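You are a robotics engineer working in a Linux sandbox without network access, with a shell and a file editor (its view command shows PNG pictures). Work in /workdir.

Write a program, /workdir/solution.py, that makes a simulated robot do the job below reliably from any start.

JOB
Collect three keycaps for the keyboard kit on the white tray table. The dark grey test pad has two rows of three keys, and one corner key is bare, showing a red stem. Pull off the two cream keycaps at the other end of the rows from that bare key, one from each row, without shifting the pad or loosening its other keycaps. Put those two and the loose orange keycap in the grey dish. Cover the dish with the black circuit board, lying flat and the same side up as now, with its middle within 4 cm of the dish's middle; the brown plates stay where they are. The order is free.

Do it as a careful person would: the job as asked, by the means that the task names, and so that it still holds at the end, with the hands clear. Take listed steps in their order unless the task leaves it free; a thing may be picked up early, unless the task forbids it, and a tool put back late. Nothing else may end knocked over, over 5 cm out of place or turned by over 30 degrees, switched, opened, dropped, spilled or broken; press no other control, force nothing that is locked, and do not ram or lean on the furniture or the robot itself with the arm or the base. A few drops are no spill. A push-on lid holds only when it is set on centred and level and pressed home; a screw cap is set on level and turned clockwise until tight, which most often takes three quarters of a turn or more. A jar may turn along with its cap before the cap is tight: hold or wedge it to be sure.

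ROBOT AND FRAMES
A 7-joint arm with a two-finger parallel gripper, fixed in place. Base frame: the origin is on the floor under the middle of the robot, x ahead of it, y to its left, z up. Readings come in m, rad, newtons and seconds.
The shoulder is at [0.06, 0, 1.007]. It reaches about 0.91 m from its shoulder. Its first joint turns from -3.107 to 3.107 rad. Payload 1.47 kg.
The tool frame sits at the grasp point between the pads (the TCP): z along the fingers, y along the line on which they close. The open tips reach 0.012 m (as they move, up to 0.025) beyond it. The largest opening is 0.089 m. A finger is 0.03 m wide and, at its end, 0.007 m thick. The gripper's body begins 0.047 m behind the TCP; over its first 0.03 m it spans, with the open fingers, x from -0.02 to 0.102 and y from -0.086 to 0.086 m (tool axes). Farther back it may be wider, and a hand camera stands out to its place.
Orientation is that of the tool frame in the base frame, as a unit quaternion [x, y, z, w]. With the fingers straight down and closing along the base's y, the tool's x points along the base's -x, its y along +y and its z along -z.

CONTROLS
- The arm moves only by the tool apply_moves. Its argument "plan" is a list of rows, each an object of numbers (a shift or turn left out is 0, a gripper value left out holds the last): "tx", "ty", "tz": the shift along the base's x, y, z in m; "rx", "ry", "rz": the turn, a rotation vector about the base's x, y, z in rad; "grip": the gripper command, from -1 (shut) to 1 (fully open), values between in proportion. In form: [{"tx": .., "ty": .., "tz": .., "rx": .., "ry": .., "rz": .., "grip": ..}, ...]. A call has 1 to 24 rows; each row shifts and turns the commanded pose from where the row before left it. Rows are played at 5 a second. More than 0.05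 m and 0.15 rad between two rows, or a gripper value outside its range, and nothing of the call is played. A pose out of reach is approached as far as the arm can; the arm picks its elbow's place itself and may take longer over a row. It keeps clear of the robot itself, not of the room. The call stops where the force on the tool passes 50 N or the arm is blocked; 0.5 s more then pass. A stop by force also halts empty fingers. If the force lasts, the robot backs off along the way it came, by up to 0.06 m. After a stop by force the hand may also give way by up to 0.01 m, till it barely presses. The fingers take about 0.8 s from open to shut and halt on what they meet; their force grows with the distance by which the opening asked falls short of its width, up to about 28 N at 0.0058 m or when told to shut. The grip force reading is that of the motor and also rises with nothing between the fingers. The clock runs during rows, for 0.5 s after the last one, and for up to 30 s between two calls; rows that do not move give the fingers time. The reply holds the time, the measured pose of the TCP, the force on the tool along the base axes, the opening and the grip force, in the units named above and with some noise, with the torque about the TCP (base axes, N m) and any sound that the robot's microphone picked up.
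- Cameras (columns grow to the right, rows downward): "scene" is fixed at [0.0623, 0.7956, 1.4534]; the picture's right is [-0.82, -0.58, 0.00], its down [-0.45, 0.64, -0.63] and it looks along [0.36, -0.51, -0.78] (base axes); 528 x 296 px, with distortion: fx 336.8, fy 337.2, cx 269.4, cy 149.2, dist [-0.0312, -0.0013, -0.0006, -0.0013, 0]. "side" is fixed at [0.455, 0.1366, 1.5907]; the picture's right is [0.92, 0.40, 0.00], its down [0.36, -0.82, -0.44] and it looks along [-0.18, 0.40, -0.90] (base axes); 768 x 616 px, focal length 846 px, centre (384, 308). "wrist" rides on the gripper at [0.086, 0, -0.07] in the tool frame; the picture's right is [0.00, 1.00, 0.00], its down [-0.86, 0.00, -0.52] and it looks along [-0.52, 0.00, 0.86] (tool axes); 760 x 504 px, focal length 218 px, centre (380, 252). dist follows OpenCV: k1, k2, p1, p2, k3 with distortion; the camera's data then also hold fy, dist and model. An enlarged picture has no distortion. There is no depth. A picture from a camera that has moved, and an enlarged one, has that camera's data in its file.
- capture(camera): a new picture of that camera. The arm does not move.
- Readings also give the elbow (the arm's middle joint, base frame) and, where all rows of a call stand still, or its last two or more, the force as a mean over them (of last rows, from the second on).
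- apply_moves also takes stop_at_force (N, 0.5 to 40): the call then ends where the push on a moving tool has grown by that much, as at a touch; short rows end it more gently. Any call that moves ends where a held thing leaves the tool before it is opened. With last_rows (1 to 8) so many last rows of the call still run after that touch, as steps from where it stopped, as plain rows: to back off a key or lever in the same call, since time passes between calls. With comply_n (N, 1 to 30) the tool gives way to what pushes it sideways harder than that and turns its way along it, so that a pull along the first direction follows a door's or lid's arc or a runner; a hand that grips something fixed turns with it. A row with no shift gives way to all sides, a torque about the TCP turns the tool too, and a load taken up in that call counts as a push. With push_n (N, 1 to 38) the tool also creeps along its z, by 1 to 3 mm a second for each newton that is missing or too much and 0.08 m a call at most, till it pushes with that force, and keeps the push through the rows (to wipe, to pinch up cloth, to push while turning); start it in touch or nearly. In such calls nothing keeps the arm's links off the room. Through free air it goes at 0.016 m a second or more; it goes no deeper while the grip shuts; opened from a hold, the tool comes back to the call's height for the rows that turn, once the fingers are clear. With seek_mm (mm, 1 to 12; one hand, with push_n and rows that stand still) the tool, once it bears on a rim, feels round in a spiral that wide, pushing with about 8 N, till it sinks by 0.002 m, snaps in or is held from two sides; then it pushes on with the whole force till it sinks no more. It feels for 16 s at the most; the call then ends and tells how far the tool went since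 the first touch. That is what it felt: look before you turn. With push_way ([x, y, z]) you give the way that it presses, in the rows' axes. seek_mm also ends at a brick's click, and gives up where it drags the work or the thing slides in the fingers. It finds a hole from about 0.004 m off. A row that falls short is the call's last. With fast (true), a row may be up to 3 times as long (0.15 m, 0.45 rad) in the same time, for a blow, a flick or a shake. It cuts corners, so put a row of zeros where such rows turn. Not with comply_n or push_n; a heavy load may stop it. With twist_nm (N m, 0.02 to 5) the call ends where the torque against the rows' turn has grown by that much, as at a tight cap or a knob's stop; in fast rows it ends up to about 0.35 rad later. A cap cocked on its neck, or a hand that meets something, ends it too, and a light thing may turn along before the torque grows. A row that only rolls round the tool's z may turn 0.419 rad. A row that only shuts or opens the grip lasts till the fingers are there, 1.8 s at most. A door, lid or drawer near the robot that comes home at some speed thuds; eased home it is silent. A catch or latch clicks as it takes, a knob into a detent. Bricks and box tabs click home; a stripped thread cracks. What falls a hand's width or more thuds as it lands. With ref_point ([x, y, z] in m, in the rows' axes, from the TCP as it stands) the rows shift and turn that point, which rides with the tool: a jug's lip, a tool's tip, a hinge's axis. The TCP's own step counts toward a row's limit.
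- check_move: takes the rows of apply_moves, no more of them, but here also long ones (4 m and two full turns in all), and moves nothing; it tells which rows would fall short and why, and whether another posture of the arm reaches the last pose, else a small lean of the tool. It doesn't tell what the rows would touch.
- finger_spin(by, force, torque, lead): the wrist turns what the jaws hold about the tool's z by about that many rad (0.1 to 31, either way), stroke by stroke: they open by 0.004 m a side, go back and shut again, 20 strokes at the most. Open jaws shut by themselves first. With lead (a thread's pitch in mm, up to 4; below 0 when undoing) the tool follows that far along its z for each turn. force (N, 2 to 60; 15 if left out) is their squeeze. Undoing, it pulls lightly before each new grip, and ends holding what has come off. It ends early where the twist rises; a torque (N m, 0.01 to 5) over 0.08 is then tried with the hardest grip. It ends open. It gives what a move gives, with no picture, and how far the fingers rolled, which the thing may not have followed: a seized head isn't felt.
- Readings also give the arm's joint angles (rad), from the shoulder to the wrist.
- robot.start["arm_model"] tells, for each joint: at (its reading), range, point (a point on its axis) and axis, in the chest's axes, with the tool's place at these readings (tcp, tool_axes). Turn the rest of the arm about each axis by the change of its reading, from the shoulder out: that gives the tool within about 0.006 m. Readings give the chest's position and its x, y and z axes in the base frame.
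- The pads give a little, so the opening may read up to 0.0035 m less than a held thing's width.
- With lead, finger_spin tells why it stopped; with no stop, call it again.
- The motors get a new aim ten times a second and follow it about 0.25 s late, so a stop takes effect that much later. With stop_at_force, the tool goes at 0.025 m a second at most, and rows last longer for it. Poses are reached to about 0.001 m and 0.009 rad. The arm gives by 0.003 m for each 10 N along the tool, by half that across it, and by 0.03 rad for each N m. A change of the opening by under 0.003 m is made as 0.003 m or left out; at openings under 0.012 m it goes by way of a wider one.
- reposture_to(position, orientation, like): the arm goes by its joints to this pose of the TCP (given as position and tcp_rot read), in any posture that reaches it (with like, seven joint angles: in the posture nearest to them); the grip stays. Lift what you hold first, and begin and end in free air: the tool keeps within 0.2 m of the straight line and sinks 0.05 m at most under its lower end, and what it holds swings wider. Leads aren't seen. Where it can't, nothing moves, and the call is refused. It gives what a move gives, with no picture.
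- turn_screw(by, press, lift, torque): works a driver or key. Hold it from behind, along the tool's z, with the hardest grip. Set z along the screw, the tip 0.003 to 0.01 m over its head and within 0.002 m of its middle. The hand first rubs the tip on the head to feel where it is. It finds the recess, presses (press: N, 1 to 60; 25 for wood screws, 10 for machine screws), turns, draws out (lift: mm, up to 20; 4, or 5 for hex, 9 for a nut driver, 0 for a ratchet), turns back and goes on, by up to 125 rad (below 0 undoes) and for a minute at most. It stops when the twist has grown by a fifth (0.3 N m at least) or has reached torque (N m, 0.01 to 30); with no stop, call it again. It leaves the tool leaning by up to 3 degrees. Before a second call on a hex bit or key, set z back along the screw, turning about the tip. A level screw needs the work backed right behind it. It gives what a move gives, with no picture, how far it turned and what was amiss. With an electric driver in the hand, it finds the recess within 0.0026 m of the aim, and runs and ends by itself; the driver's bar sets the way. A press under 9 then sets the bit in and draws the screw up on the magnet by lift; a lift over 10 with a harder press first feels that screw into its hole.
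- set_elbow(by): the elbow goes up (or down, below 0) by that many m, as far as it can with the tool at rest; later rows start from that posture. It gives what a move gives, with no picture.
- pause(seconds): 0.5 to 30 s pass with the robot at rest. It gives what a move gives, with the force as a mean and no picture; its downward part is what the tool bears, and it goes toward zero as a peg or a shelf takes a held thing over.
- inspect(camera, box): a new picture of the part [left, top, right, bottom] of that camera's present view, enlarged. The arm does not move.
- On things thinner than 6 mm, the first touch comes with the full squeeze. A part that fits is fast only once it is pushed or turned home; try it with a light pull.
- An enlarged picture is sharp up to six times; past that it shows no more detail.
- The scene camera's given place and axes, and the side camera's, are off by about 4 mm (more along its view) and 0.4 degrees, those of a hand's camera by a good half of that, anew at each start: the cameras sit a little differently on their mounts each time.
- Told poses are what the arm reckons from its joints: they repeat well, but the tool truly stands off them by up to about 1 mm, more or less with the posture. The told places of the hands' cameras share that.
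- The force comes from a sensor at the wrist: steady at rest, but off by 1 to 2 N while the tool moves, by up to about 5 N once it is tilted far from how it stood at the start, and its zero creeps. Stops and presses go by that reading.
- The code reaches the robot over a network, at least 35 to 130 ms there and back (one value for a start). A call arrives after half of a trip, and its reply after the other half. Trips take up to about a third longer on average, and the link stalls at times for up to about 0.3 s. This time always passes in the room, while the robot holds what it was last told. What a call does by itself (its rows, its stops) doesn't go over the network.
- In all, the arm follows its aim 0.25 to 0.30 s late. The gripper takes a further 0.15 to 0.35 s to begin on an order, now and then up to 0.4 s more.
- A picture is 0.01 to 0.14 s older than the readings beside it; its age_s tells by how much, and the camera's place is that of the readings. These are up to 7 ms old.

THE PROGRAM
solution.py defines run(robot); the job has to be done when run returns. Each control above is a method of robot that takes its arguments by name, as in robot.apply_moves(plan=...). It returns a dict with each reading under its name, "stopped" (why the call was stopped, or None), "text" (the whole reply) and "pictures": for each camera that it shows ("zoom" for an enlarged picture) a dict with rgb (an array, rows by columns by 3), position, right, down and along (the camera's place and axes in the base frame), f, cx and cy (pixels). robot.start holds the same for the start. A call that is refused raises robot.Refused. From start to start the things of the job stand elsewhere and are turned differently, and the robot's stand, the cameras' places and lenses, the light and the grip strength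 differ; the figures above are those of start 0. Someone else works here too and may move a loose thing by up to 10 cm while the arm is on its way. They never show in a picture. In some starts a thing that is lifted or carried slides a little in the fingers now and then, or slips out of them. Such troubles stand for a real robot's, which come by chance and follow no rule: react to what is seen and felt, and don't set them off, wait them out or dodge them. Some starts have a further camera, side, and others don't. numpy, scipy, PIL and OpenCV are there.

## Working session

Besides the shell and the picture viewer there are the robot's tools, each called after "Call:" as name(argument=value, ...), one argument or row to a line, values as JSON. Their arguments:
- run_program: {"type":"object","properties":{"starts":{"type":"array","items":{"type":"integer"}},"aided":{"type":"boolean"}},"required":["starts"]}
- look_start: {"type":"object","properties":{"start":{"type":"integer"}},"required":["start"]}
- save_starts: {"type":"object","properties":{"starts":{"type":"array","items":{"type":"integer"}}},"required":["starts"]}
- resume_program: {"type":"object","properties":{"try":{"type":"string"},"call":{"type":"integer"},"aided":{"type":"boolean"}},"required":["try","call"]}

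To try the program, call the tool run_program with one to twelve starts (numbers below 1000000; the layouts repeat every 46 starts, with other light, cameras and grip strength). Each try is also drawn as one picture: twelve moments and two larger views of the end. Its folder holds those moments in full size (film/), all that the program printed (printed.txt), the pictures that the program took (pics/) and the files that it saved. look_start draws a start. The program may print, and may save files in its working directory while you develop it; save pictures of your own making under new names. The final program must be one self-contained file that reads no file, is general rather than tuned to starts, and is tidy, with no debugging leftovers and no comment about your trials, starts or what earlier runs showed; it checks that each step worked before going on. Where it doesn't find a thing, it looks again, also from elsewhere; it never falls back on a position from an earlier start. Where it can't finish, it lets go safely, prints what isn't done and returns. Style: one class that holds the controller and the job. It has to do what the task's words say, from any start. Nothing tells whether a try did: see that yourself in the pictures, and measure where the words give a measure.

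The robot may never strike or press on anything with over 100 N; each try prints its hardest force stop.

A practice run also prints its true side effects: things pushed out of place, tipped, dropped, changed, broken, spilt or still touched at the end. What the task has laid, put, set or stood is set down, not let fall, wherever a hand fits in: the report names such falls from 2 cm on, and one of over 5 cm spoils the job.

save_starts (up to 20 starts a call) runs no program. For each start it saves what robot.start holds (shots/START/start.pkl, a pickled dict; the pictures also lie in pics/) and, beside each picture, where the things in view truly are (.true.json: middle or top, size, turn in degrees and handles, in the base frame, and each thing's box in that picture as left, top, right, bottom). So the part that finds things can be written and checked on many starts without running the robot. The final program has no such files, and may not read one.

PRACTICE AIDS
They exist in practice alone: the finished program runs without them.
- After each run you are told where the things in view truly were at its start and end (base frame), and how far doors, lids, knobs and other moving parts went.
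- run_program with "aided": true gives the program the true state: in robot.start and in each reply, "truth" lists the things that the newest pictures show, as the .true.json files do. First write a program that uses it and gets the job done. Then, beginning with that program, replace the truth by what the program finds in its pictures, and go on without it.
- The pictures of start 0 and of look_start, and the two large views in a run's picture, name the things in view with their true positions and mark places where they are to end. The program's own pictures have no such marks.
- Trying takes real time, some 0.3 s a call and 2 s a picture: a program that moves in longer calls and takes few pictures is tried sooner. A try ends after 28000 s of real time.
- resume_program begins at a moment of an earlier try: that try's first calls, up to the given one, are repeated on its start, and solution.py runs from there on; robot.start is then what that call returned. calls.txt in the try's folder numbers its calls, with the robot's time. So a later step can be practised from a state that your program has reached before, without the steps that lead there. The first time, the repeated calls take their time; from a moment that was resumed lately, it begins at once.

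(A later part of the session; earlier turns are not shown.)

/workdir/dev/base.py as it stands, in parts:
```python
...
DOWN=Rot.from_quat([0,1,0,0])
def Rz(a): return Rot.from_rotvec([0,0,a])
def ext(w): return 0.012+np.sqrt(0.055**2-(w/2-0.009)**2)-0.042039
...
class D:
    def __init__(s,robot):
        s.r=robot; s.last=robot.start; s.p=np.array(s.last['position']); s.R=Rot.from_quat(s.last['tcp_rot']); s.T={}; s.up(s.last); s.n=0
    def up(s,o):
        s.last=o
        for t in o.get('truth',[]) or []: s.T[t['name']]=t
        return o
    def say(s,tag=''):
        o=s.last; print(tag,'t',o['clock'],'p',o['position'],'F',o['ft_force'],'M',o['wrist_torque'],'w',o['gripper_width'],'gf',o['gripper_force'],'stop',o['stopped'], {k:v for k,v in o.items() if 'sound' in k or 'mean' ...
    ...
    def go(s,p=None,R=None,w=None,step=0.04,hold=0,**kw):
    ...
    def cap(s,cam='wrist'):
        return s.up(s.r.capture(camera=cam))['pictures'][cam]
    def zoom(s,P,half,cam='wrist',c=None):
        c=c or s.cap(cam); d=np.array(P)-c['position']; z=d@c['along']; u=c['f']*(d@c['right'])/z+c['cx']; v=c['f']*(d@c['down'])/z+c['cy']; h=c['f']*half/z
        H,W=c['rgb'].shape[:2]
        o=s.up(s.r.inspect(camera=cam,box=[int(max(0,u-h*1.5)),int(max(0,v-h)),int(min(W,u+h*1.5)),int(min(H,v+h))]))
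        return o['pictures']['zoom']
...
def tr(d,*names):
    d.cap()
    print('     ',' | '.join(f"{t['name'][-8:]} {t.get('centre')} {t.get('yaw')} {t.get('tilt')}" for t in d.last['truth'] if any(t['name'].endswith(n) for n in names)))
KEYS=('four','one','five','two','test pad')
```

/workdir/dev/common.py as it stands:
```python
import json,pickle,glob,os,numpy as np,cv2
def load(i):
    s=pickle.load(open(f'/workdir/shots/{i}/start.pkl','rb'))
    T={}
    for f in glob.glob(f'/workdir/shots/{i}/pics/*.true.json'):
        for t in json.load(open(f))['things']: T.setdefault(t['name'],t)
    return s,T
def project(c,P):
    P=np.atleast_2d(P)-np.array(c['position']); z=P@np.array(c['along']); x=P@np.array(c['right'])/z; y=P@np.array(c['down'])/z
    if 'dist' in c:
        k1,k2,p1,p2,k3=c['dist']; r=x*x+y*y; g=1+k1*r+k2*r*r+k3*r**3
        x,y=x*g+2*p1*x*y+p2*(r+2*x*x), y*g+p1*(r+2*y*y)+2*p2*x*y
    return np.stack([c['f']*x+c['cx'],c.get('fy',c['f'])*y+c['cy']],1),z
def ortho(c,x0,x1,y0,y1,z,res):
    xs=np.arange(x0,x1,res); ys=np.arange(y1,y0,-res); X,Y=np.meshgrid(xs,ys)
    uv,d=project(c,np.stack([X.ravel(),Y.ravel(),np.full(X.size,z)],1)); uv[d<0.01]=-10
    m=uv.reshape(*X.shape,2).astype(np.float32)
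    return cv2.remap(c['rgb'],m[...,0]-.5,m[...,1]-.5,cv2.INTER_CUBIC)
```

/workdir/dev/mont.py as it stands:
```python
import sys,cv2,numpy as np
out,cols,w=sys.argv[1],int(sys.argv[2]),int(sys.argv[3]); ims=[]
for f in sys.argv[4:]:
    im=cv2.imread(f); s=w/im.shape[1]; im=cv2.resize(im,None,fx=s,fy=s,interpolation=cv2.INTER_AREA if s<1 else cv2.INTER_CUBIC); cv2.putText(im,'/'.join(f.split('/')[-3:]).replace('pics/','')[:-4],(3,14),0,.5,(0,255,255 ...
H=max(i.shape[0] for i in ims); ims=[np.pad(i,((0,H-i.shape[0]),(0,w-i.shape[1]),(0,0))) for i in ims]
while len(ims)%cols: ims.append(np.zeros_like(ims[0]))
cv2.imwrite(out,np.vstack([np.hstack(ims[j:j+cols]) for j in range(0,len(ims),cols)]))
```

Call:
resume_program(
  try="005_start2",
  call=27,
  aided=true,
)

```text
start 2: the program ran to its end; ended at 66 s after 39 calls; force stops 0; side effects: keycap is still touched; keycap is still touched; picture: runs/006_start2/film.png
truly, at the start (base frame, m): keycap four middle [0.501, 0.415, 0.765], turned 0.0 degrees; test dish top [0.405, 0.5, 0.744], turned -90.0 degrees; keycap one middle [0.501, 0.434, 0.765], turned 0.0 degrees; orange keycap middle [0.409, 0.385, 0.744], turned -156.0 degrees; black circuit board middle [0.287, 0.518, 0.747], turned -90.0 degrees; grey test dish middle [0.405, 0.5, 0.749], turned -90.0 degrees; six-key test pad middle [0.52, 0.45, 0.751], turned 0.0 degrees; keycap five middle [0.52, 0.415, 0.765], turned 0.0 degrees; keycap two middle [0.52, 0.434, 0.765], turned 0.0 degrees; test key six middle [0.539, 0.415, 0.762], slid to -0.0 (shut 0.0, open 0.004); keycap three middle [0.539, 0.434, 0.765], turned 0.0 degrees; brown stepped plate middle [0.286, 0.516, 0.744], turned -90.0 degrees; brown stepped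 plate middle [0.286, 0.516, 0.741], turned -90.0 degrees; six-key test pad cord middle [0.53, 0.535, 0.766]; six-key test pad plug middle [0.52, 0.6, 0.761], turned 0.0 degrees; flat pin box middle [0.656, 0.418, 0.703], turned -110.0 degrees
truly, at the end (base frame, m): keycap four middle [0.501, 0.417, 0.795], turned 0.0 degrees; test dish top [0.405, 0.5, 0.744], turned -90.0 degrees; keycap one middle [0.5, 0.433, 0.795], turned 0.0 degrees; orange keycap middle [0.409, 0.385, 0.744], turned -156.0 degrees; black circuit board middle [0.287, 0.518, 0.747], turned -90.0 degrees; grey test dish middle [0.405, 0.5, 0.749], turned -90.0 degrees; six-key test pad middle [0.521, 0.449, 0.751], turned 0.0 degrees; test key one middle [0.502, 0.433, 0.762], slid to -0.0 (shut 0.0, open 0.004); test key four middle [0.502, 0.414, 0.762], slid to -0.0 (shut 0.0, open 0.004); keycap two middle [0.521, 0.433, 0.765], turned 0.0 degrees; keycap five middle [0.521, 0.414, 0.765], turned 0.0 degrees; keycap three middle [0.54, 0.433, 0.765], turned 0.0 degrees; test key six middle [0.54, 0.414, 0.762], slid to -0.0 (shut 0.0, open 0.004); six-key test pad cord middle [0.53, 0.535, 0.766]; six-key test pad plug middle [0.52, 0.599, 0.761], turned 0.0 degrees; flat pin box middle [0.656, 0.418, 0.703], turned -110.0 degrees
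truly, parts that move: test key six slides from 0 (shut) to 4 (open) mm: -0 at the start, -0 to -0 on the way, -0 at the end; test key one slides from 0 (shut) to 4 (open) mm: -0 at the start, -0 to -0 on the way, -0 at the end; test key four slides from 0 (shut) to 4 (open) mm: -0 at the start, -0 to -0 on the way, -0 at the end
0.0 3
lever 14 t 58.3 p [0.4902, 0.425, 0.7837] F [-0.2, -0.1, 3.1] M [0.14, 0.1, 0.03] w 0.0372 gf 15.9 stop stopped in row 3: the held thing left the tool; the commanded pose is now the measured one {'mean force': [0.02, -0.31, 3.12]}
      cap four [0.501, 0.416, 0.769] 0.0 16 | ycap one [0.501, 0.434, 0.769] 0.0 13 | test pad [0.521, 0.45, 0.751] -1.0 0 | cap five [0.52, 0.415, 0.765] -1.0 0 | ycap two [0.52, 0.434, 0.765] -1.0 0
lever 16 t 59.4 p [0.4892, 0.4249, 0.7841] F [-0.5, -0.3, 2.9] M [0.03, 0.07, -0.02] w 0.0348 gf 9.8 stop stopped in row 3: the held thing left the tool; the commanded pose is now the measured one {'mean force': [-0.5, -0.07, 2.4]}
      cap four [0.502, 0.417, 0.769] 0.0 24 | ycap one [0.501, 0.433, 0.769] 0.0 17 | test pad [0.521, 0.449, 0.751] 0.0 0 | ycap two [0.521, 0.433, 0.765] 0.0 0 | cap five [0.521, 0.414, 0.765] 0.0 0
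lever 18 t 61.4 p [0.4885, 0.4252, 0.7845] F [0.2, 0.1, 2.3] M [-0.1, 0.05, -0.02] w 0.0348 gf 16.8 stop None {'mean force': [0.05, -0.2, 2.48]}
      cap four [0.502, 0.417, 0.769] 0.0 26 | ycap one [0.501, 0.433, 0.77] 0.0 18 | test pad [0.521, 0.449, 0.751] 0.0 0 | ycap two [0.521, 0.433, 0.765] 0.0 0 | cap five [0.521, 0.414, 0.765] 0.0 0
lever 20 t 62.5 p [0.4877, 0.4252, 0.7847] F [0.4, -0.1, 3.2] M [-0.03, 0.04, -0.01] w 0.0348 gf 12.0 stop stopped in row 3: the held thing left the tool; the commanded pose is now the measured one {'mean force': [0.49, -0.08, 3.25]}
      cap four [0.501, 0.418, 0.77] 0.0 27 | ycap one [0.501, 0.433, 0.77] 0.0 20 | test pad [0.521, 0.449, 0.751] 0.0 0 | ycap two [0.521, 0.433, 0.765] 0.0 0 | cap five [0.521, 0.414, 0.765] 0.0 0
up t 64.6 p [0.4872, 0.4248, 0.7897] F [0.1, 0.2, 0.0] M [-0.03, 0.01, -0.01] w 0.0348 gf 11.6 stop None {'mean force': [0.05, 0.17, -0.12]}
      cap four [0.501, 0.417, 0.775] 0.0 27 | ycap one [0.5, 0.433, 0.775] 0.0 20 | test pad [0.521, 0.449, 0.751] 0.0 0 |  key one [0.502, 0.433, 0.762] None None | key four [0.502, 0.414, 0.762] None None | ycap two [0.521, 0.433, 0.765] 0.0 0 | cap five [0.521, 0.414, 0.765] 0.0 0
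up t 66.0 p [0.4874, 0.425, 0.8097] F [0.4, 0.3, -0.3] M [-0.04, 0.04, -0.02] w 0.0348 gf 11.0 stop None {'mean force': [0.25, 0.21, 0.07]}
      cap four [0.501, 0.417, 0.795] 0.0 27 | ycap one [0.5, 0.433, 0.795] 0.0 20 | test pad [0.521, 0.449, 0.751] 0.0 0 |  key one [0.502, 0.433, 0.762] None None | key four [0.502, 0.414, 0.762] None None | ycap two [0.521, 0.433, 0.765] 0.0 0 | cap five [0.521, 0.414, 0.765] 0.0 0
```

```bash
cd /workdir; head -c 6500 runs/006_start2/printed.txt; python3 dev/mont.py dev/m.png 3 660 runs/006_start2/pics/*zoom.png
```

```text
 t 41.0 p [0.4944, 0.4249, 0.7821] F [0.0, 0.1, 0.1] M [0.0, 0.0, 0.0] w 0.042 gf 0.2 stop None {'mean force': [-0.06, 0.02, -0.04]}
touch t 43.5 p [0.4944, 0.4249, 0.7803] F [-0.2, -0.3, 0.8] M [0.0, -0.01, 0.0] w 0.042 gf 0.1 stop stopped in row 9: the force on the tool changed by as much as was asked; the commanded pose now lies on the row's line, as far along as the tool got {}
rest t 44.6 p [0.4944, 0.425, 0.7803] F [-0.3, 0.0, 0.4] M [-0.03, -0.02, 0.0] w 0.042 gf 0.1 stop None {'mean force': [-0.27, -0.09, 0.5]}
  tip z 0.7566640523987215
      cap four [0.501, 0.415, 0.765] 0.0 0 | ycap one [0.501, 0.434, 0.765] 0.0 0 | test pad [0.52, 0.45, 0.751] 0.0 0 | ycap two [0.52, 0.434, 0.765] 0.0 0 | cap five [0.52, 0.415, 0.765] 0.0 0
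grip t 46.4 p [0.4944, 0.4254, 0.7808] F [-0.2, 1.2, 1.1] M [0.02, -0.04, 0.02] w 0.0367 gf 7.3 stop None {'mean force': [-0.18, 0.65, 0.8]}
      cap four [0.501, 0.415, 0.765] 0.0 0 | ycap one [0.501, 0.434, 0.765] 0.0 0 | test pad [0.52, 0.45, 0.751] 0.0 0 | cap five [0.52, 0.415, 0.765] 0.0 0 | ycap two [0.52, 0.434, 0.765] 0.0 0
grip t 48.4 p [0.4944, 0.4254, 0.7808] F [-0.8, 0.3, 2.7] M [-0.03, -0.02, 0.0] w 0.0367 gf 15.3 stop None {'mean force': [-0.68, 0.56, 2.46]}
      cap four [0.501, 0.416, 0.765] 0.0 0 | ycap one [0.501, 0.434, 0.765] 0.0 0 | test pad [0.52, 0.45, 0.751] 0.0 0 | ycap two [0.52, 0.434, 0.765] 0.0 0 | cap five [0.52, 0.415, 0.765] 0.0 0
lever 2 t 49.9 p [0.494, 0.4254, 0.7813] F [0.6, 0.7, 0.6] M [-0.03, 0.15, -0.03] w 0.0365 gf 15.0 stop None {'mean force': [0.09, 0.22, 1.0]}
      cap four [0.501, 0.416, 0.766] 0.0 2 | ycap one [0.501, 0.434, 0.766] 0.0 2 | test pad [0.52, 0.45, 0.752] 0.0 0 | ycap two [0.52, 0.434, 0.766] 0.0 0 | cap five [0.52, 0.415, 0.766] 0.0 0
lever 4 t 51.2 p [0.4935, 0.4252, 0.7818] F [0.9, 0.0, 1.7] M [0.01, 0.16, 0.01] w 0.0365 gf 14.7 stop None {'mean force': [0.27, 0.18, 1.61]}
      cap four [0.501, 0.415, 0.767] 0.0 3 | ycap one [0.501, 0.434, 0.767] 0.0 5 | test pad [0.52, 0.45, 0.751] 0.0 0 | cap five [0.52, 0.415, 0.765] 0.0 0 | ycap two [0.52, 0.434, 0.765] 0.0 0
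lever 6 t 52.7 p [0.4924, 0.4255, 0.7822] F [-0.6, 0.7, 1.9] M [0.12, 0.27, 0.0] w 0.0365 gf 14.4 stop None {'mean force': [-0.3, 0.19, 1.8]}
      cap four [0.5, 0.416, 0.768] 0.0 5 | ycap one [0.5, 0.435, 0.768] 0.0 6 | test pad [0.52, 0.451, 0.752] 0.0 1 | cap five [0.52, 0.416, 0.766] 0.0 1 | ycap two [0.52, 0.435, 0.766] 0.0 1
lever 8 t 54.1 p [0.4918, 0.4254, 0.7828] F [-1.5, -0.3, 2.3] M [0.13, 0.19, 0.0] w 0.0365 gf 14.9 stop None {'mean force': [-1.44, 0.01, 2.47]}
      cap four [0.5, 0.416, 0.769] 0.0 7 | ycap one [0.5, 0.434, 0.768] 0.0 7 | test pad [0.52, 0.45, 0.753] 0.0 3 | cap five [0.52, 0.415, 0.768] 0.0 3 | ycap two [0.52, 0.434, 0.768] 0.0 3
lever 10 t 55.6 p [0.4914, 0.4251, 0.783] F [0.6, 1.8, 1.4] M [-0.04, 0.12, -0.04] w 0.0367 gf 14.9 stop None {'mean force': [0.29, 1.04, 1.82]}
      cap four [0.501, 0.415, 0.769] 0.0 8 | ycap one [0.501, 0.434, 0.769] 0.0 7 | test pad [0.521, 0.45, 0.753] 0.0 2 | cap five [0.52, 0.415, 0.767] 0.0 2 | ycap two [0.52, 0.434, 0.767] 0.0 2
lever 12 t 57.0 p [0.4905, 0.425, 0.7837] F [-0.4, 0.7, 2.7] M [-0.02, 0.17, -0.02] w 0.0367 gf 14.9 stop None {'mean force': [-0.57, 0.52, 2.63]}
      cap four [0.5, 0.415, 0.77] 0.0 9 | ycap one [0.5, 0.434, 0.769] 0.0 8 | test pad [0.52, 0.45, 0.753] 0.0 3 | cap five [0.52, 0.415, 0.767] 0.0 3 | ycap two [0.52, 0.434, 0.767] 0.0 3
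lever 14 t 58.3 p [0.4902, 0.425, 0.7837] F [-0.2, -0.1, 3.1] M [0.14, 0.1, 0.03] w 0.0372 gf 15.9 stop stopped in row 3: the held thing left the tool; the commanded pose is now the measured one {'mean force': [0.02, -0.31, 3.12]}
      cap four [0.501, 0.416, 0.769] 0.0 16 | ycap one [0.501, 0.434, 0.769] 0.0 13 | test pad [0.521, 0.45, 0.751] -1.0 0 | cap five [0.52, 0.415, 0.765] -1.0 0 | ycap two [0.52, 0.434, 0.765] -1.0 0
lever 16 t 59.4 p [0.4892, 0.4249, 0.7841] F [-0.5, -0.3, 2.9] M [0.03, 0.07, -0.02] w 0.0348 gf 9.8 stop stopped in row 3: the held thing left the tool; the commanded pose is now the measured one {'mean force': [-0.5, -0.07, 2.4]}
      cap four [0.502, 0.417, 0.769] 0.0 24 | ycap one [0.501, 0.433, 0.769] 0.0 17 | test pad [0.521, 0.449, 0.751] 0.0 0 | ycap two [0.521, 0.433, 0.765] 0.0 0 | cap five [0.521, 0.414, 0.765] 0.0 0
lever 18 t 61.4 p [0.4885, 0.4252, 0.7845] F [0.2, 0.1, 2.3] M [-0.1, 0.05, -0.02] w 0.0348 gf 16.8 stop None {'mean force': [0.05, -0.2, 2.48]}
      cap four [0.502, 0.417, 0.769] 0.0 26 | ycap one [0.501, 0.433, 0.77] 0.0 18 | test pad [0.521, 0.449, 0.751] 0.0 0 | ycap two [0.521, 0.433, 0.765] 0.0 0 | cap five [0.521, 0.414, 0.765] 0.0 0
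lever 20 t 62.5 p [0.4877, 0.4252, 0.7847] F [0.4, -0.1, 3.2] M [-0.03, 0.04, -0.01] w 0.0348 gf 12.0 stop stopped in row 3: the held thing left the tool; the commanded pose is now the measured one {'mean force': [0.49, -0.08, 3.25]}
      cap four [0.501, 0.418, 0.77] 0.0 27 | ycap one [0.501, 0.433, 0.77] 0.0 20 | test pad [0.521, 0.449, 0.751] 0.0 0 | ycap two [0.521, 0.433, 0.765] 0.0 0 | cap five [0.521, 0.414, 0.765] 0.0 0
up t 64.6 p [0.4872, 0.4248, 0.7897] F [0.1, 0.2, 0.0] M [-0.03, 0.01, -0.01] w 0.0348 gf 11.6 stop None {'mean force': [0.05, 0.17, -0.12]}
      cap four [0.501, 0.417, 0.775] 0.0 27 | ycap one [0.5, 0.433, 0.775] 0.0 20 | test pad [0.521, 0.449, 0.751] 0.0 0 |  key one [0.502, 0.433, 0.762] None None | key four [0.502, 0.414, 0.762] None None | ycap two [0.521, 0.433, 0.765] 0.0 0 | cap five [0.521, 0.414, 0.765] 0.0 0
up t 66.0 p [0.4874, 0.425, 0.8097] F [0.4, 0.3, -0.3] M [-0.04, 0.04, -0.02] w 0.0348 gf 11.0 stop None {'mean force': [0.25, 0.21, 0.07]}
      cap four [0.501, 0.417, 0.795] 0.0 27 | ycap one [0.5, 0.433, 0.795] 0.0 20 | test pad [0.521, 0.449, 0.751] 0.0 0 |  key one [0.502, 0.433, 0.762] None None | key four [0.502, 0.414, 0.762] None None | ycap two [0.521, 0.433, 0.765] 0.0 0 | cap five [0.521, 0.414, 0.765] 0.0 0
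```

View /workdir/dev/m.png

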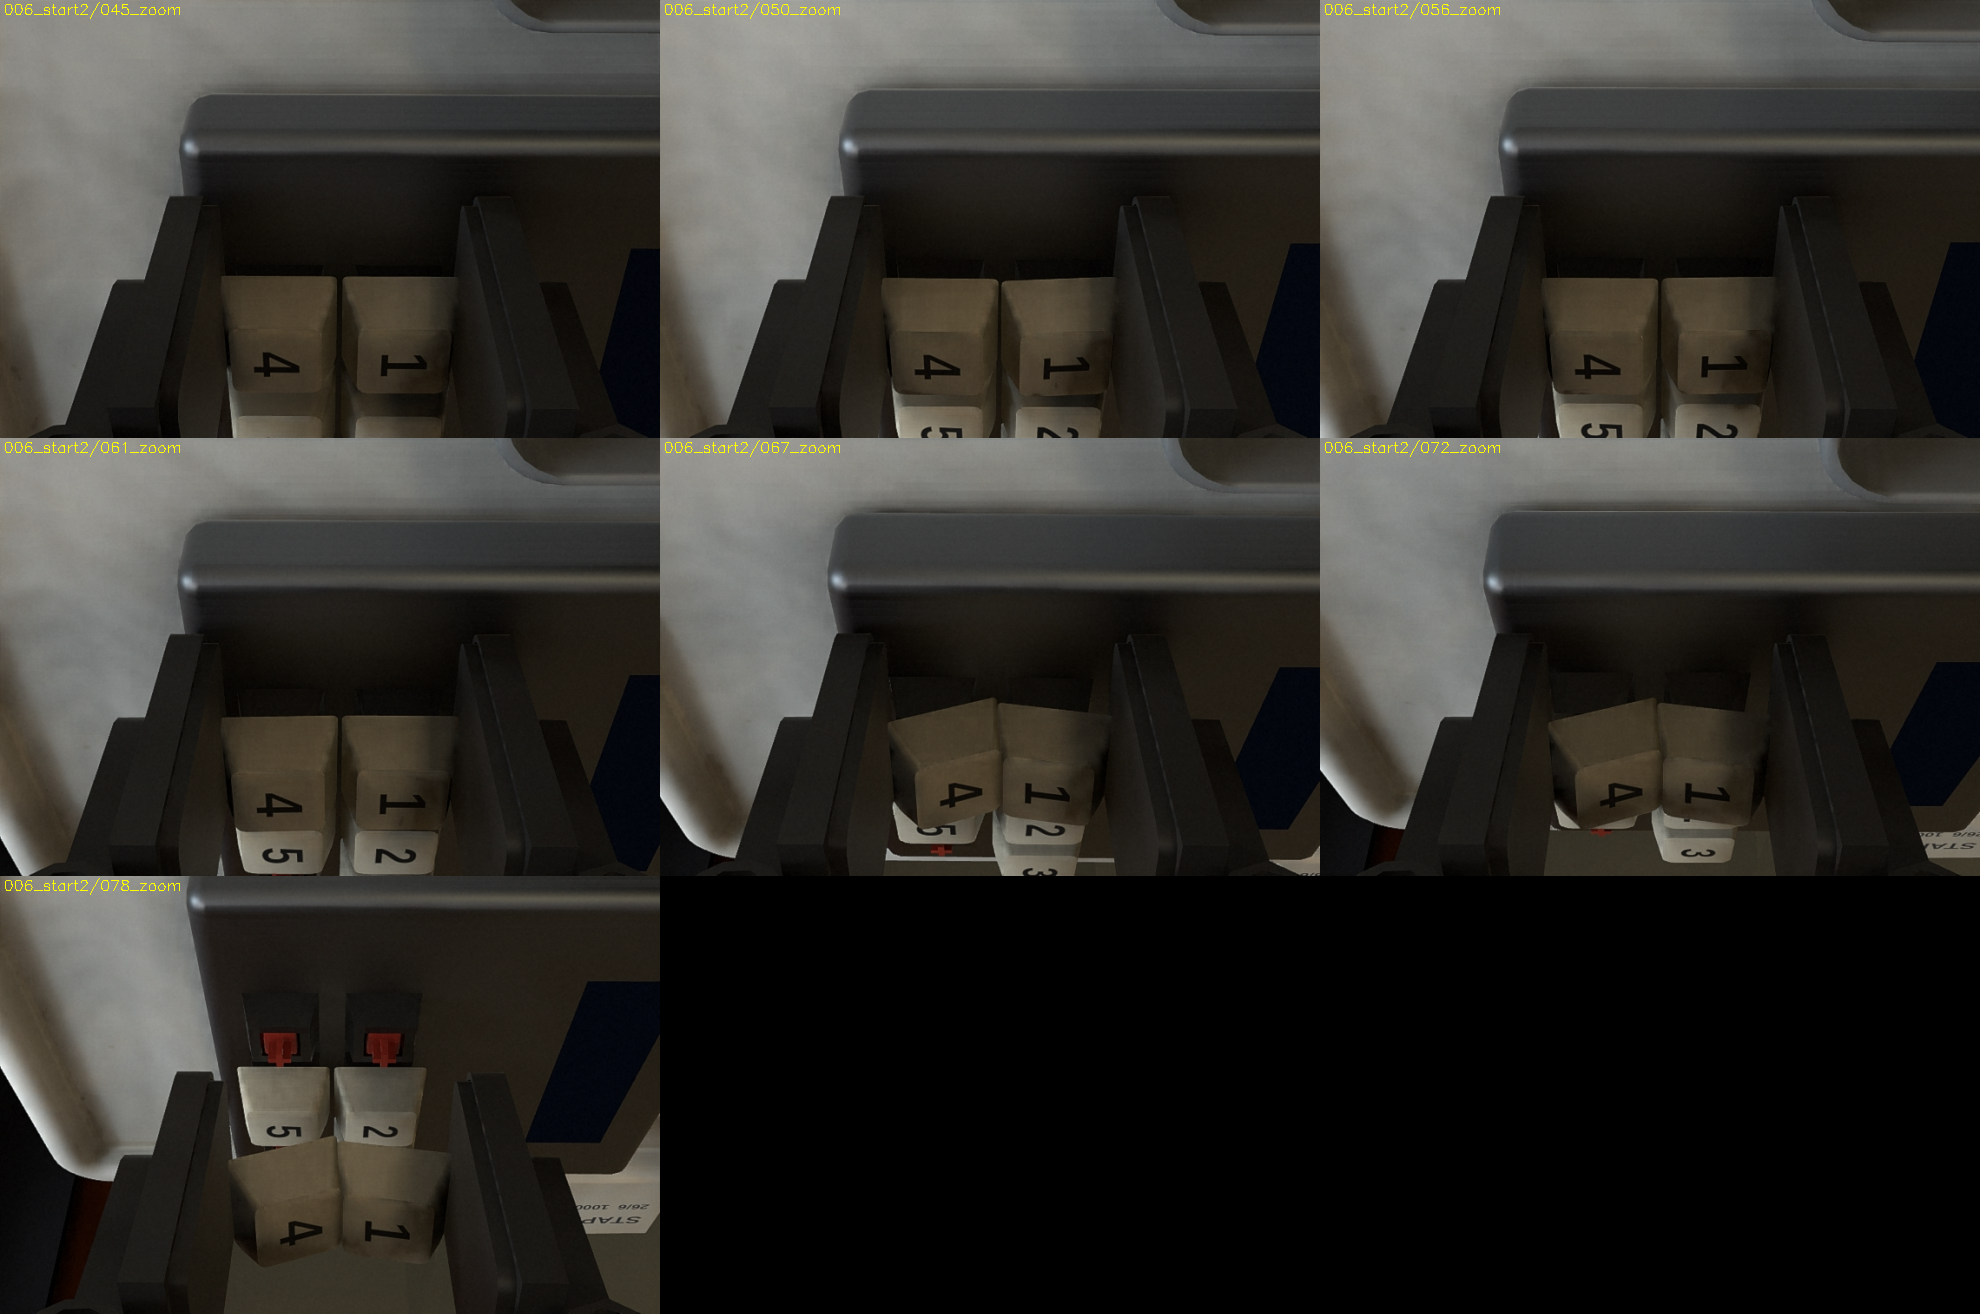

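```bash
cd /workdir; python3 - <<'EOF'
import sys; sys.path.insert(0,'dev')
from common import *
from scipy.spatial.transform import Rotation as Rot
for i in range(0,52,3):
    s,T=load(i); R=Rot.from_quat(s['tcp_rot']); c=s['pictures']['wrist']
    sc=s['pictures']['scene']
    print(i,np.round(R.inv().apply(c['position']-np.array(s['position'])),4),np.round(R.inv().apply(c['along']),3),c['f'],c['cx'],c['cy'],c['rgb'].shape,c.get('dist'),'| scene',sc['rgb'].shape,sc['f'],sc['position'],sc.get('model'))
ims=[]
for i in range(24):
    s,T=load(i); im=cv2.resize(s['pictures']['scene']['rgb'][:,:,::-1],(400,224),interpolation=cv2.INTER_AREA); cv2.putText(im,str(i),(5,25),0,1,(0,255,255),2); ims.append(im)
cv2.imwrite(f'dev/m2.png',np.vstack([np.hstack(ims[j*4:j*4+4]) for j in range(6)]))
EOF
cat dev/base.py > solution.py; cat >> solution.py <<'EOF'
def run(robot):
    d=D(robot); d.cap()
    dish=np.array(d.T['grey test dish']['centre'])
    d.go([dish[0],dish[1]-0.02,0.80],DOWN); d.say()
    d.go([dish[0],dish[1]-0.02,0.775],DOWN); d.say()
    d.go(d.p-[0,0,0.015],stop_at_force=3,step=0.001); d.say('touch'); print('  tip z',d.last['position'][2]-ext(d.last['gripper_width']))
    d.go(w=0.05,hold=2); d.say('open'); tr(d,*KEYS)
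    d.go(d.p+[0,0,0.05]); d.zoom(dish,0.06)
    b=np.array(d.T['black circuit board']['centre']); print(b)
    R=Rz(-np.pi/2)*DOWN
    d.go([b[0],b[1],0.80],R,w=0.06); d.say()
    for w in [0.03,0.05,0.07,0.078]:
        d.go([b[0],b[1],0.748+ext(w)+0.004],R,w=w,hold=2); d.say('above')
        d.go(d.p-[0,0,0.010],stop_at_force=3,step=0.0005); d.say('touch')
        d.up(robot.pause(seconds=0.5)); d.say('rest'); top=d.last['position'][2]-ext(d.last['gripper_width'])+0.0003*d.last['mean force'][2]; print('  tip z',top)
        d.go(d.p+[0,0,0.005])
    d.go([b[0],b[1],0.78],R,w=0.0888,hold=2)
    d.go([b[0],b[1],top+ext(0.0888)+0.0005],R,hold=3); d.say('down')
    d.up(robot.inspect(camera='wrist',box=[240,200,520,386]))
    d.go(w=0.085,hold=2); d.say()
    d.go(w=0.082,hold=2); d.say()
    d.go(w=0.078,hold=2); d.say()
    d.go(w=0.07,hold=2); d.say()
    d.up(robot.inspect(camera='wrist',box=[240,200,520,386]))
    d.go(d.p+[0,0,0.005],step=0.001,hold=2); d.say('up'); tr(d,'board','plate')
    d.go(d.p+[0,0,0.015],step=0.003,hold=2); d.say('up'); tr(d,'board','plate')
    d.up(robot.inspect(camera='wrist',box=[240,200,520,386]))
EOF
```

```text
0 [ 0.0853 -0.0004 -0.071 ] [-0.518  0.001  0.855] 218.5 380.0 252.0 (504, 760, 3) None | scene (296, 528, 3) 336.8 [0.0623 0.7956 1.4534] radial
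3 [ 0.0863  0.0004 -0.0708] [-0.517  0.001  0.856] 218.5 380.0 252.0 (504, 760, 3) None | scene (296, 528, 3) 350.8 [0.7985 0.647  1.4726] radial
6 [ 0.0851  0.0005 -0.0708] [-0.516 -0.001  0.856] 218.5 380.0 252.0 (504, 760, 3) None | scene (296, 528, 3) 389.1 [0.4921 0.8248 1.4702] radial
9 [ 0.0864  0.0001 -0.0711] [-0.518 -0.001  0.855] 218.5 380.0 252.0 (504, 760, 3) None | scene (296, 528, 3) 389.1 [0.782  0.869  1.2511] radial
12 [ 0.086   0.0006 -0.0711] [-0.517  0.     0.856] 218.5 380.0 252.0 (504, 760, 3) None | scene (296, 528, 3) 364.4 [-0.0485  0.533   1.4716] radial
15 [ 0.0859  0.0006 -0.0708] [-0.518 -0.001  0.856] 218.5 380.0 252.0 (504, 760, 3) None | scene (296, 528, 3) 355.5 [0.3899 0.918  1.4677] radial
18 [ 0.0854  0.0009 -0.0712] [-0.517  0.     0.856] 218.5 380.0 252.0 (504, 760, 3) None | scene (296, 528, 3) 389.1 [ 0.3911 -0.1476  1.3682] radial
21 [ 0.0871 -0.0003 -0.0708] [-0.518 -0.001  0.855] 218.5 380.0 252.0 (504, 760, 3) None | scene (296, 528, 3) 353.4 [-0.1067  0.7736  1.2918] radial
24 [ 0.085  -0.0002 -0.071 ] [-0.515 -0.     0.857] 218.5 380.0 252.0 (504, 760, 3) None | scene (296, 528, 3) 386.2 [1.0316 0.4586 1.341 ] radial
27 [ 0.0854  0.0006 -0.0709] [-0.517 -0.001  0.856] 218.5 380.0 252.0 (504, 760, 3) None | scene (296, 528, 3) 359.1 [0.8174 0.056  1.3047] radial
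30 [ 0.0852 -0.0005 -0.0708] [-0.516  0.     0.857] 218.5 380.0 252.0 (504, 760, 3) None | scene (296, 528, 3) 389.1 [ 0.4497 -0.1251  1.4672] radial
33 [ 0.0859  0.0005 -0.071 ] [-0.518  0.     0.856] 218.5 380.0 252.0 (504, 760, 3) None | scene (296, 528, 3) 389.1 [0.8512 0.7382 1.2873] radial
36 [ 0.0863  0.0004 -0.071 ] [-0.517 -0.001  0.856] 218.5 380.0 252.0 (504, 760, 3) None | scene (296, 528, 3) 389.1 [ 0.6874 -0.1104  1.2931] radial
39 [ 0.086   0.0008 -0.0713] [-0.518  0.001  0.855] 218.5 380.0 252.0 (504, 760, 3) None | scene (296, 528, 3) 350.3 [0.0411 0.8278 1.4117] radial
42 [ 0.0862 -0.0004 -0.0711] [-0.517 -0.     0.856] 218.5 380.0 252.0 (504, 760, 3) None | scene (296, 528, 3) 355.4 [-0.0445  0.6775  1.4332] radial
45 [ 0.0865 -0.0001 -0.0709] [-0.516  0.001  0.857] 218.5 380.0 252.0 (504, 760, 3) None | scene (296, 528, 3) 380.6 [ 0.8794 -0.01    1.2528] radial
48 [ 0.0856  0.0009 -0.0709] [-0.519  0.     0.855] 218.5 380.0 252.0 (504, 760, 3) None | scene (296, 528, 3) 366.0 [0.8993 0.3679 1.4561] radial
51 [ 0.0861  0.0007 -0.0709] [-0.519  0.002  0.855] 218.5 380.0 252.0 (504, 760, 3) None | scene (296, 528, 3) 348.7 [-0.0317  0.8341  1.3944] radial
```

Call:
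resume_program(
  try="006_start2",
  call=66,
  aided=true,
)

```text
start 2: the program ran to its end; ended at 118 s after 39 calls; force stops 0; side effects: black board is still touched; picture: runs/007_start2/film.png
truly, at the start (base frame, m): keycap four middle [0.501, 0.415, 0.765], turned 0.0 degrees; test dish top [0.405, 0.5, 0.744], turned -90.0 degrees; keycap one middle [0.501, 0.434, 0.765], turned 0.0 degrees; orange keycap middle [0.409, 0.385, 0.744], turned -156.0 degrees; black circuit board middle [0.287, 0.518, 0.747], turned -90.0 degrees; grey test dish middle [0.405, 0.5, 0.749], turned -90.0 degrees; six-key test pad middle [0.52, 0.45, 0.751], turned 0.0 degrees; keycap five middle [0.52, 0.415, 0.765], turned 0.0 degrees; keycap two middle [0.52, 0.434, 0.765], turned 0.0 degrees; test key six middle [0.539, 0.415, 0.762], slid to -0.0 (shut 0.0, open 0.004); keycap three middle [0.539, 0.434, 0.765], turned 0.0 degrees; brown stepped plate middle [0.286, 0.516, 0.744], turned -90.0 degrees; brown stepped plate middle [0.286, 0.516, 0.741], turned -90.0 degrees; six-key test pad cord middle [0.53, 0.535, 0.766]; six-key test pad plug middle [0.52, 0.6, 0.761], turned 0.0 degrees; flat pin box middle [0.656, 0.418, 0.703], turned -110.0 degrees
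truly, at the end (base frame, m): keycap four middle [0.414, 0.467, 0.748], turned 0.0 degrees; test dish top [0.405, 0.495, 0.744], turned -90.0 degrees; keycap one middle [0.413, 0.485, 0.748], turned 0.0 degrees; orange keycap middle [0.409, 0.385, 0.744], turned -156.0 degrees; black circuit board middle [0.288, 0.519, 0.764], turned -92.0 degrees; grey test dish middle [0.405, 0.495, 0.749], turned -90.0 degrees; six-key test pad middle [0.521, 0.449, 0.751], turned 0.0 degrees; brown stepped plate middle [0.293, 0.516, 0.744], turned -92.0 degrees; brown stepped plate middle [0.293, 0.516, 0.741], turned -92.0 degrees; narrow red and cream diode strip middle [0.284, 0.655, 0.742], turned -177.0 degrees; audio jack middle [0.243, 0.657, 0.743], turned -97.0 degrees; reset switch middle [0.235, 0.665, 0.743], turned -114.0 degrees; wide clear parts bag middle [0.286, 0.683, 0.743]; brass standoff middle [0.242, 0.679, 0.742], turned -85.0 degrees; 12-way socket strip middle [0.235, 0.687, 0.742], turned -89.0 degrees; 12-way socket strip middle [0.248, 0.692, 0.742], turned -83.0 degrees
truly, parts that move: test key six slides from 0 (shut) to 4 (open) mm: -0 at the start, -0 to -0 on the way, -0 at the end; test key one slides from 0 (shut) to 4 (open) mm: -0 at the start, -0 to -0 on the way, -0 at the end; test key four slides from 0 (shut) to 4 (open) mm: -0 at the start, -0 to -0 on the way, -0 at the end
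 {'mean force': [-0.22, 0.21, 0.47]}
  tip z 0.7482435345031603
above t 91.5 p [0.2869, 0.518, 0.7704] F [0.1, 0.5, 0.3] M [-0.08, 0.01, 0.0] w 0.0701 gf 0.1 stop None {'mean force': [0.03, 0.54, 0.3]}
touch t 94.8 p [0.2872, 0.5188, 0.7662] F [0.2, 0.4, 0.8] M [-0.05, 0.05, 0.0] w 0.0701 gf 0.4 stop stopped in row 13: the force on the tool changed by as much as was asked; the commanded pose now lies on the row's line, as far along as the tool got {}
rest t 95.9 p [0.2872, 0.5188, 0.7662] F [0.1, 0.4, 0.6] M [-0.05, 0.05, 0.0] w 0.0701 gf 0.1 stop None {'mean force': [0.13, 0.34, 0.62]}
  tip z 0.7479853726273622
above t 98.0 p [0.2866, 0.5173, 0.7685] F [-0.1, 0.0, 0.2] M [0.0, -0.02, 0.0] w 0.078 gf 0.0 stop None {'mean force': [-0.09, 0.06, 0.03]}
touch t 101.6 p [0.2867, 0.5177, 0.7632] F [0.2, -0.2, 1.1] M [-0.01, 0.07, 0.01] w 0.0785 gf 0.0 stop stopped in row 15: the force on the tool changed by as much as was asked; the commanded pose now lies on the row's line, as far along as the tool got {}
rest t 102.7 p [0.2867, 0.5179, 0.7633] F [0.2, -0.4, 1.0] M [0.01, 0.07, 0.02] w 0.078 gf 0.6 stop None {'mean force': [0.14, -0.37, 0.95]}
  tip z 0.7475262777135355
down t 106.2 p [0.2865, 0.5176, 0.7599] F [0.4, 0.2, -0.1] M [-0.04, 0.05, 0.0] w 0.0888 gf 0.1 stop None {'mean force': [0.18, 0.36, -0.27]}
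 t 107.6 p [0.2865, 0.5175, 0.7599] F [0.2, 0.3, -0.1] M [-0.05, 0.03, 0.0] w 0.0847 gf 0.0 stop None {'mean force': [0.28, 0.28, -0.09]}
 t 108.9 p [0.2864, 0.5179, 0.7606] F [-0.3, 0.7, 1.1] M [-0.07, 0.01, 0.02] w 0.0823 gf 1.2 stop None {'mean force': [-0.27, 0.4, 0.81]}
 t 111.2 p [0.2878, 0.518, 0.7621] F [0.9, 0.4, 2.9] M [-0.03, -0.11, 0.04] w 0.0785 gf 1.1 stop stopped in row 3: the held thing left the tool; the commanded pose is now the measured one {'mean force': [-0.73, 0.58, 3.21]}
 t 113.3 p [0.2873, 0.5185, 0.763] F [0.2, -0.7, 5.3] M [-0.19, -0.21, 0.01] w 0.0761 gf 16.8 stop None {'mean force': [0.62, 0.13, 3.91]}
up t 115.7 p [0.2866, 0.5184, 0.7652] F [0.0, 0.4, -0.2] M [-0.06, 0.0, 0.0] w 0.0761 gf 16.4 stop None {'mean force': [0.05, 0.14, -0.27]}
      it board [0.288, 0.519, 0.749] -92.0 1 | ed plate [0.293, 0.516, 0.744] -92.0 0 | ed plate [0.293, 0.516, 0.741] -92.0 0
up t 118.1 p [0.2868, 0.518, 0.7809] F [0.4, 0.2, -0.4] M [-0.04, 0.06, 0.0] w 0.0761 gf 16.1 stop None {'mean force': [0.34, 0.24, -0.38]}
      it board [0.288, 0.519, 0.765] -92.0 1 | ed plate [0.293, 0.516, 0.744] -92.0 0 | ed plate [0.293, 0.516, 0.741] -92.0 0
```

View /workdir/dev/m2.png

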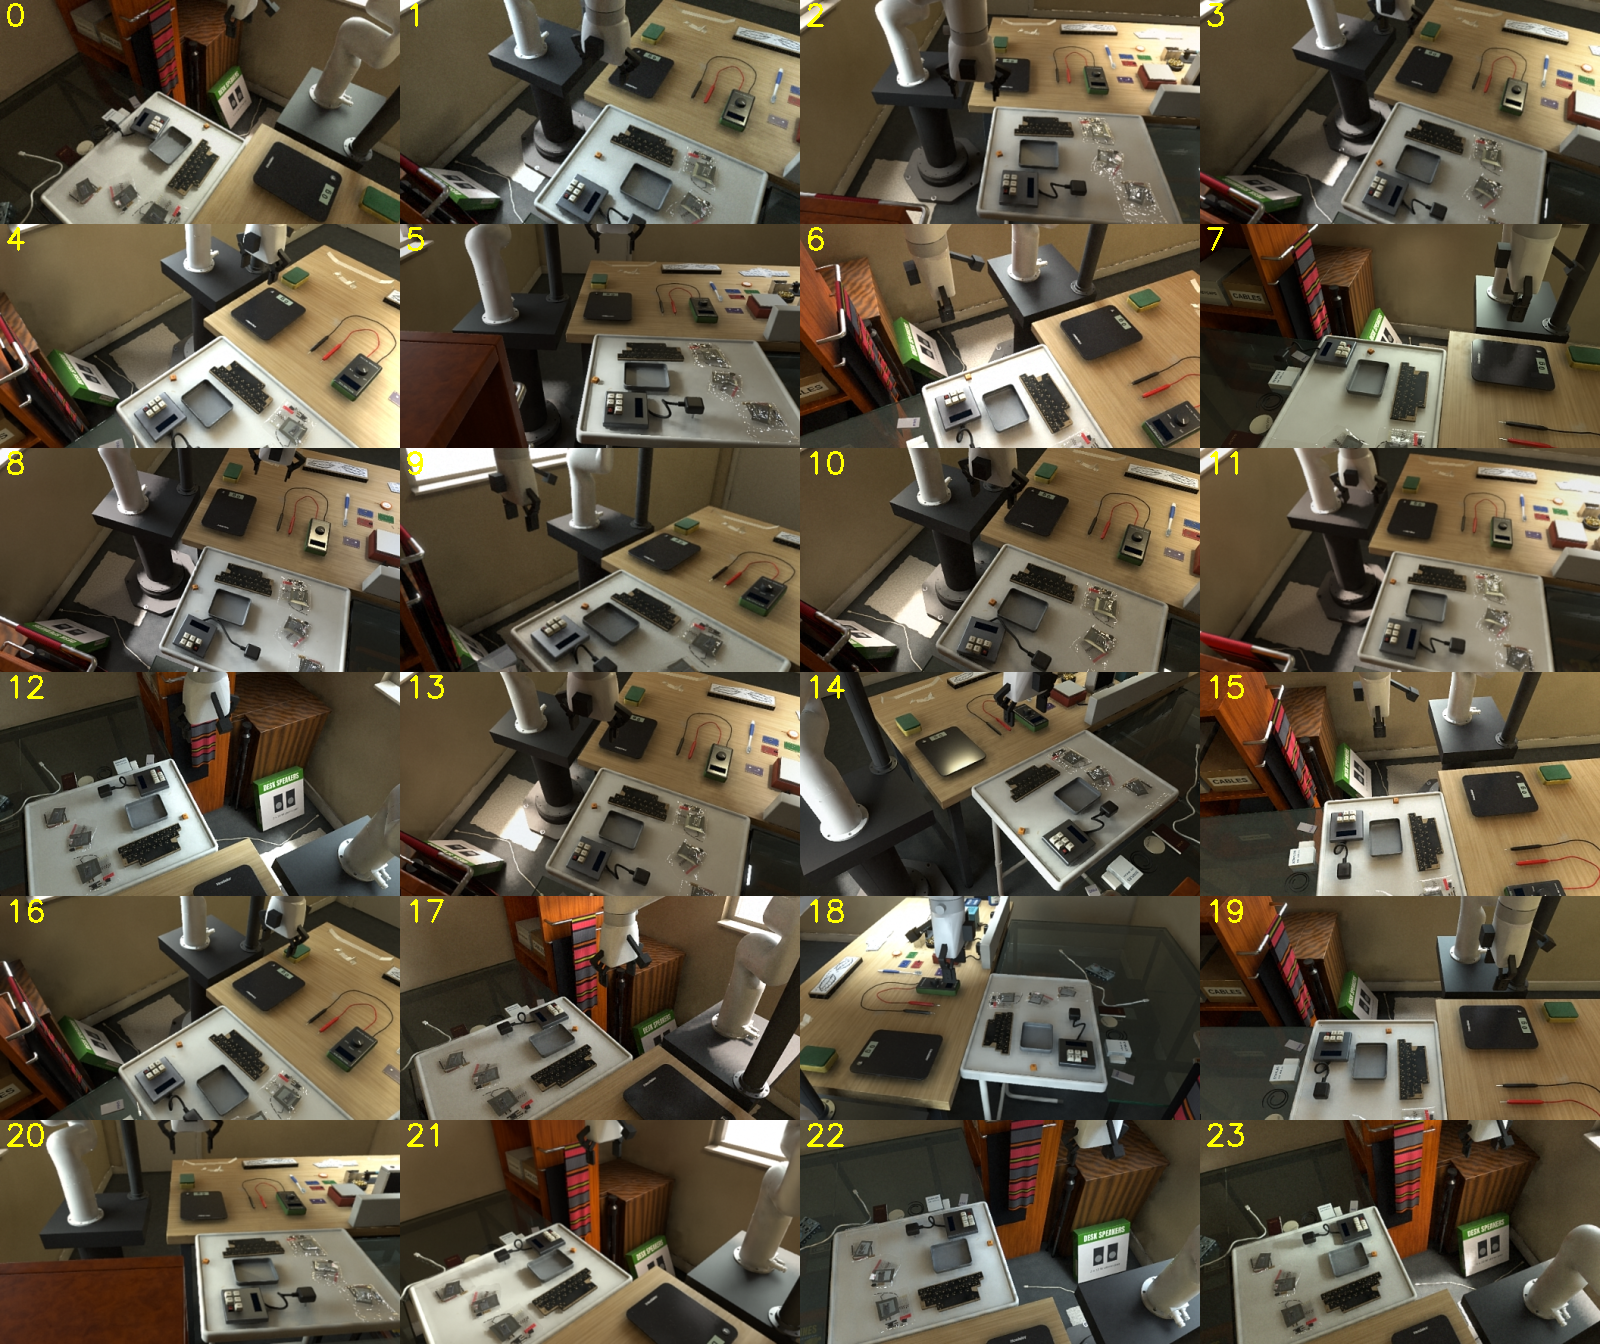

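```bash
cd /workdir; head -c 2600 runs/007_start2/printed.txt; python3 dev/mont.py dev/m.png 2 980 runs/007_start2/pics/*zoom.png; cat runs/007_start2/calls.txt | tail -42 | tr '\n' ';'
```

```text
 t 67.6 p [0.4054, 0.4801, 0.8002] F [-0.2, 0.3, -0.3] M [-0.05, -0.04, 0.0] w 0.0348 gf 11.3 stop None {}
 t 68.6 p [0.4057, 0.4802, 0.7743] F [0.0, 0.2, -0.5] M [-0.03, 0.0, 0.0] w 0.0348 gf 11.8 stop None {}
touch t 71.1 p [0.4058, 0.4807, 0.7697] F [0.0, 0.0, 0.8] M [-0.03, 0.02, 0.01] w 0.0348 gf 11.8 stop stopped in row 9: the force on the tool changed by as much as was asked; the commanded pose now lies on the row's line, as far along as the tool got {}
  tip z 0.7453842393989266
open t 72.9 p [0.4058, 0.4807, 0.7697] F [0.2, 0.4, 0.1] M [-0.05, 0.03, 0.0] w 0.0499 gf 0.0 stop None {'mean force': [0.28, 0.31, 0.25]}
      cap four [0.414, 0.468, 0.748] 0.0 0 | ycap one [0.413, 0.486, 0.748] 0.0 0 | test pad [0.521, 0.449, 0.751] 0.0 0 |  key one [0.502, 0.433, 0.762] None None | key four [0.502, 0.414, 0.762] None None | ycap two [0.521, 0.433, 0.765] 0.0 0 | cap five [0.521, 0.414, 0.765] 0.0 0
[0.287 0.518 0.747]
 t 77.4 p [0.2872, 0.5175, 0.8002] F [0.3, 0.1, -0.2] M [-0.03, 0.04, 0.0] w 0.06 gf 0.1 stop None {}
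above t 78.6 p [0.2864, 0.5177, 0.7766] F [0.3, 0.1, -0.2] M [-0.03, 0.05, 0.0] w 0.03 gf 0.1 stop None {'mean force': [0.36, 0.32, -0.39]}
touch t 82.0 p [0.2864, 0.5178, 0.7725] F [0.1, 0.4, 0.4] M [-0.04, 0.01, 0.0] w 0.03 gf 0.1 stop stopped in row 13: the force on the tool changed by as much as was asked; the commanded pose now lies on the row's line, as far along as the tool got {}
rest t 83.1 p [0.2864, 0.5178, 0.7725] F [-0.2, 0.3, 0.3] M [-0.04, 0.0, 0.01] w 0.03 gf 0.0 stop None {'mean force': [-0.11, 0.4, 0.33]}
  tip z 0.7479662522686533
above t 85.2 p [0.2876, 0.5179, 0.7744] F [0.1, 0.4, -0.3] M [-0.05, 0.01, 0.0] w 0.0499 gf 0.1 stop None {'mean force': [0.02, 0.47, -0.3]}
touch t 88.4 p [0.2876, 0.5176, 0.7707] F [-0.3, 0.2, 0.7] M [-0.07, -0.03, 0.0] w 0.0499 gf 0.2 stop stopped in row 13: the force on the tool changed by as much as was asked; the commanded pose now lies on the row's line, as far along as the tool got {}
rest t 89.5 p [0.2877, 0.5177, 0.7707] F [-0.2, 0.2, 0.4] M [-0.07, -0.03, 0.0] w 0.0499 gf 0.0 stop None {'mean force': [-0.22, 0.21, 0.47]}
  tip z 0.7482435345031603
above t 91.5 p [0.2869, 0.518, 0.7704] F [0.1, 0.5, 0.3] M [-0.08, 0.01, 0.0] w 0.0701 gf 0.1 stop None {'mean force': [0.03, 0.54, 0.3]}
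touch t 94.8 p [0.2872, 0.5188, 0.7662] F [0.2, 0.4, 0.8] M [-0.05, 0.05, 0.0] w 0.0701 gf 0.4 stop stopped in row 13: the force on the tool changed by as much as was asked; the commanded pose now lies on the row's line, as far along as the tool got {}
rest t 95.9 p [0.2872, 0.5188, 0.7662] F [0.1, 0.464 66.0 s apply_moves;65 66.1 s capture;66 66.2 s inspect;67 66.4 s capture;68 67.6 s apply_moves;69 68.6 s apply_moves;70 71.1 s apply_moves;71 72.9 s apply_moves;72 73.0 s capture;73 74.1 s apply_moves;74 74.2 s capture;75 74.4 s inspect;76 77.4 s apply_moves;77 78.6 s apply_moves;78 82.0 s apply_moves;79 83.1 s pause;80 83.9 s apply_moves;81 85.2 s apply_moves;82 88.4 s apply_moves;83 89.5 s pause;84 90.3 s apply_moves;85 91.5 s apply_moves;86 94.8 s apply_moves;87 95.9 s pause;88 96.7 s apply_moves;89 98.0 s apply_moves;90 101.6 s apply_moves;91 102.7 s pause;92 103.6 s apply_moves;93 104.8 s apply_moves;94 106.2 s apply_moves;95 106.4 s inspect;96 107.6 s apply_moves;97 108.9 s apply_moves;98 111.2 s apply_moves;99 113.3 s apply_moves;100 113.5 s inspect;101 115.7 s apply_moves;102 115.8 s capture;103 118.1 s apply_moves;104 118.2 s capture;105 118.3 s inspect;
```

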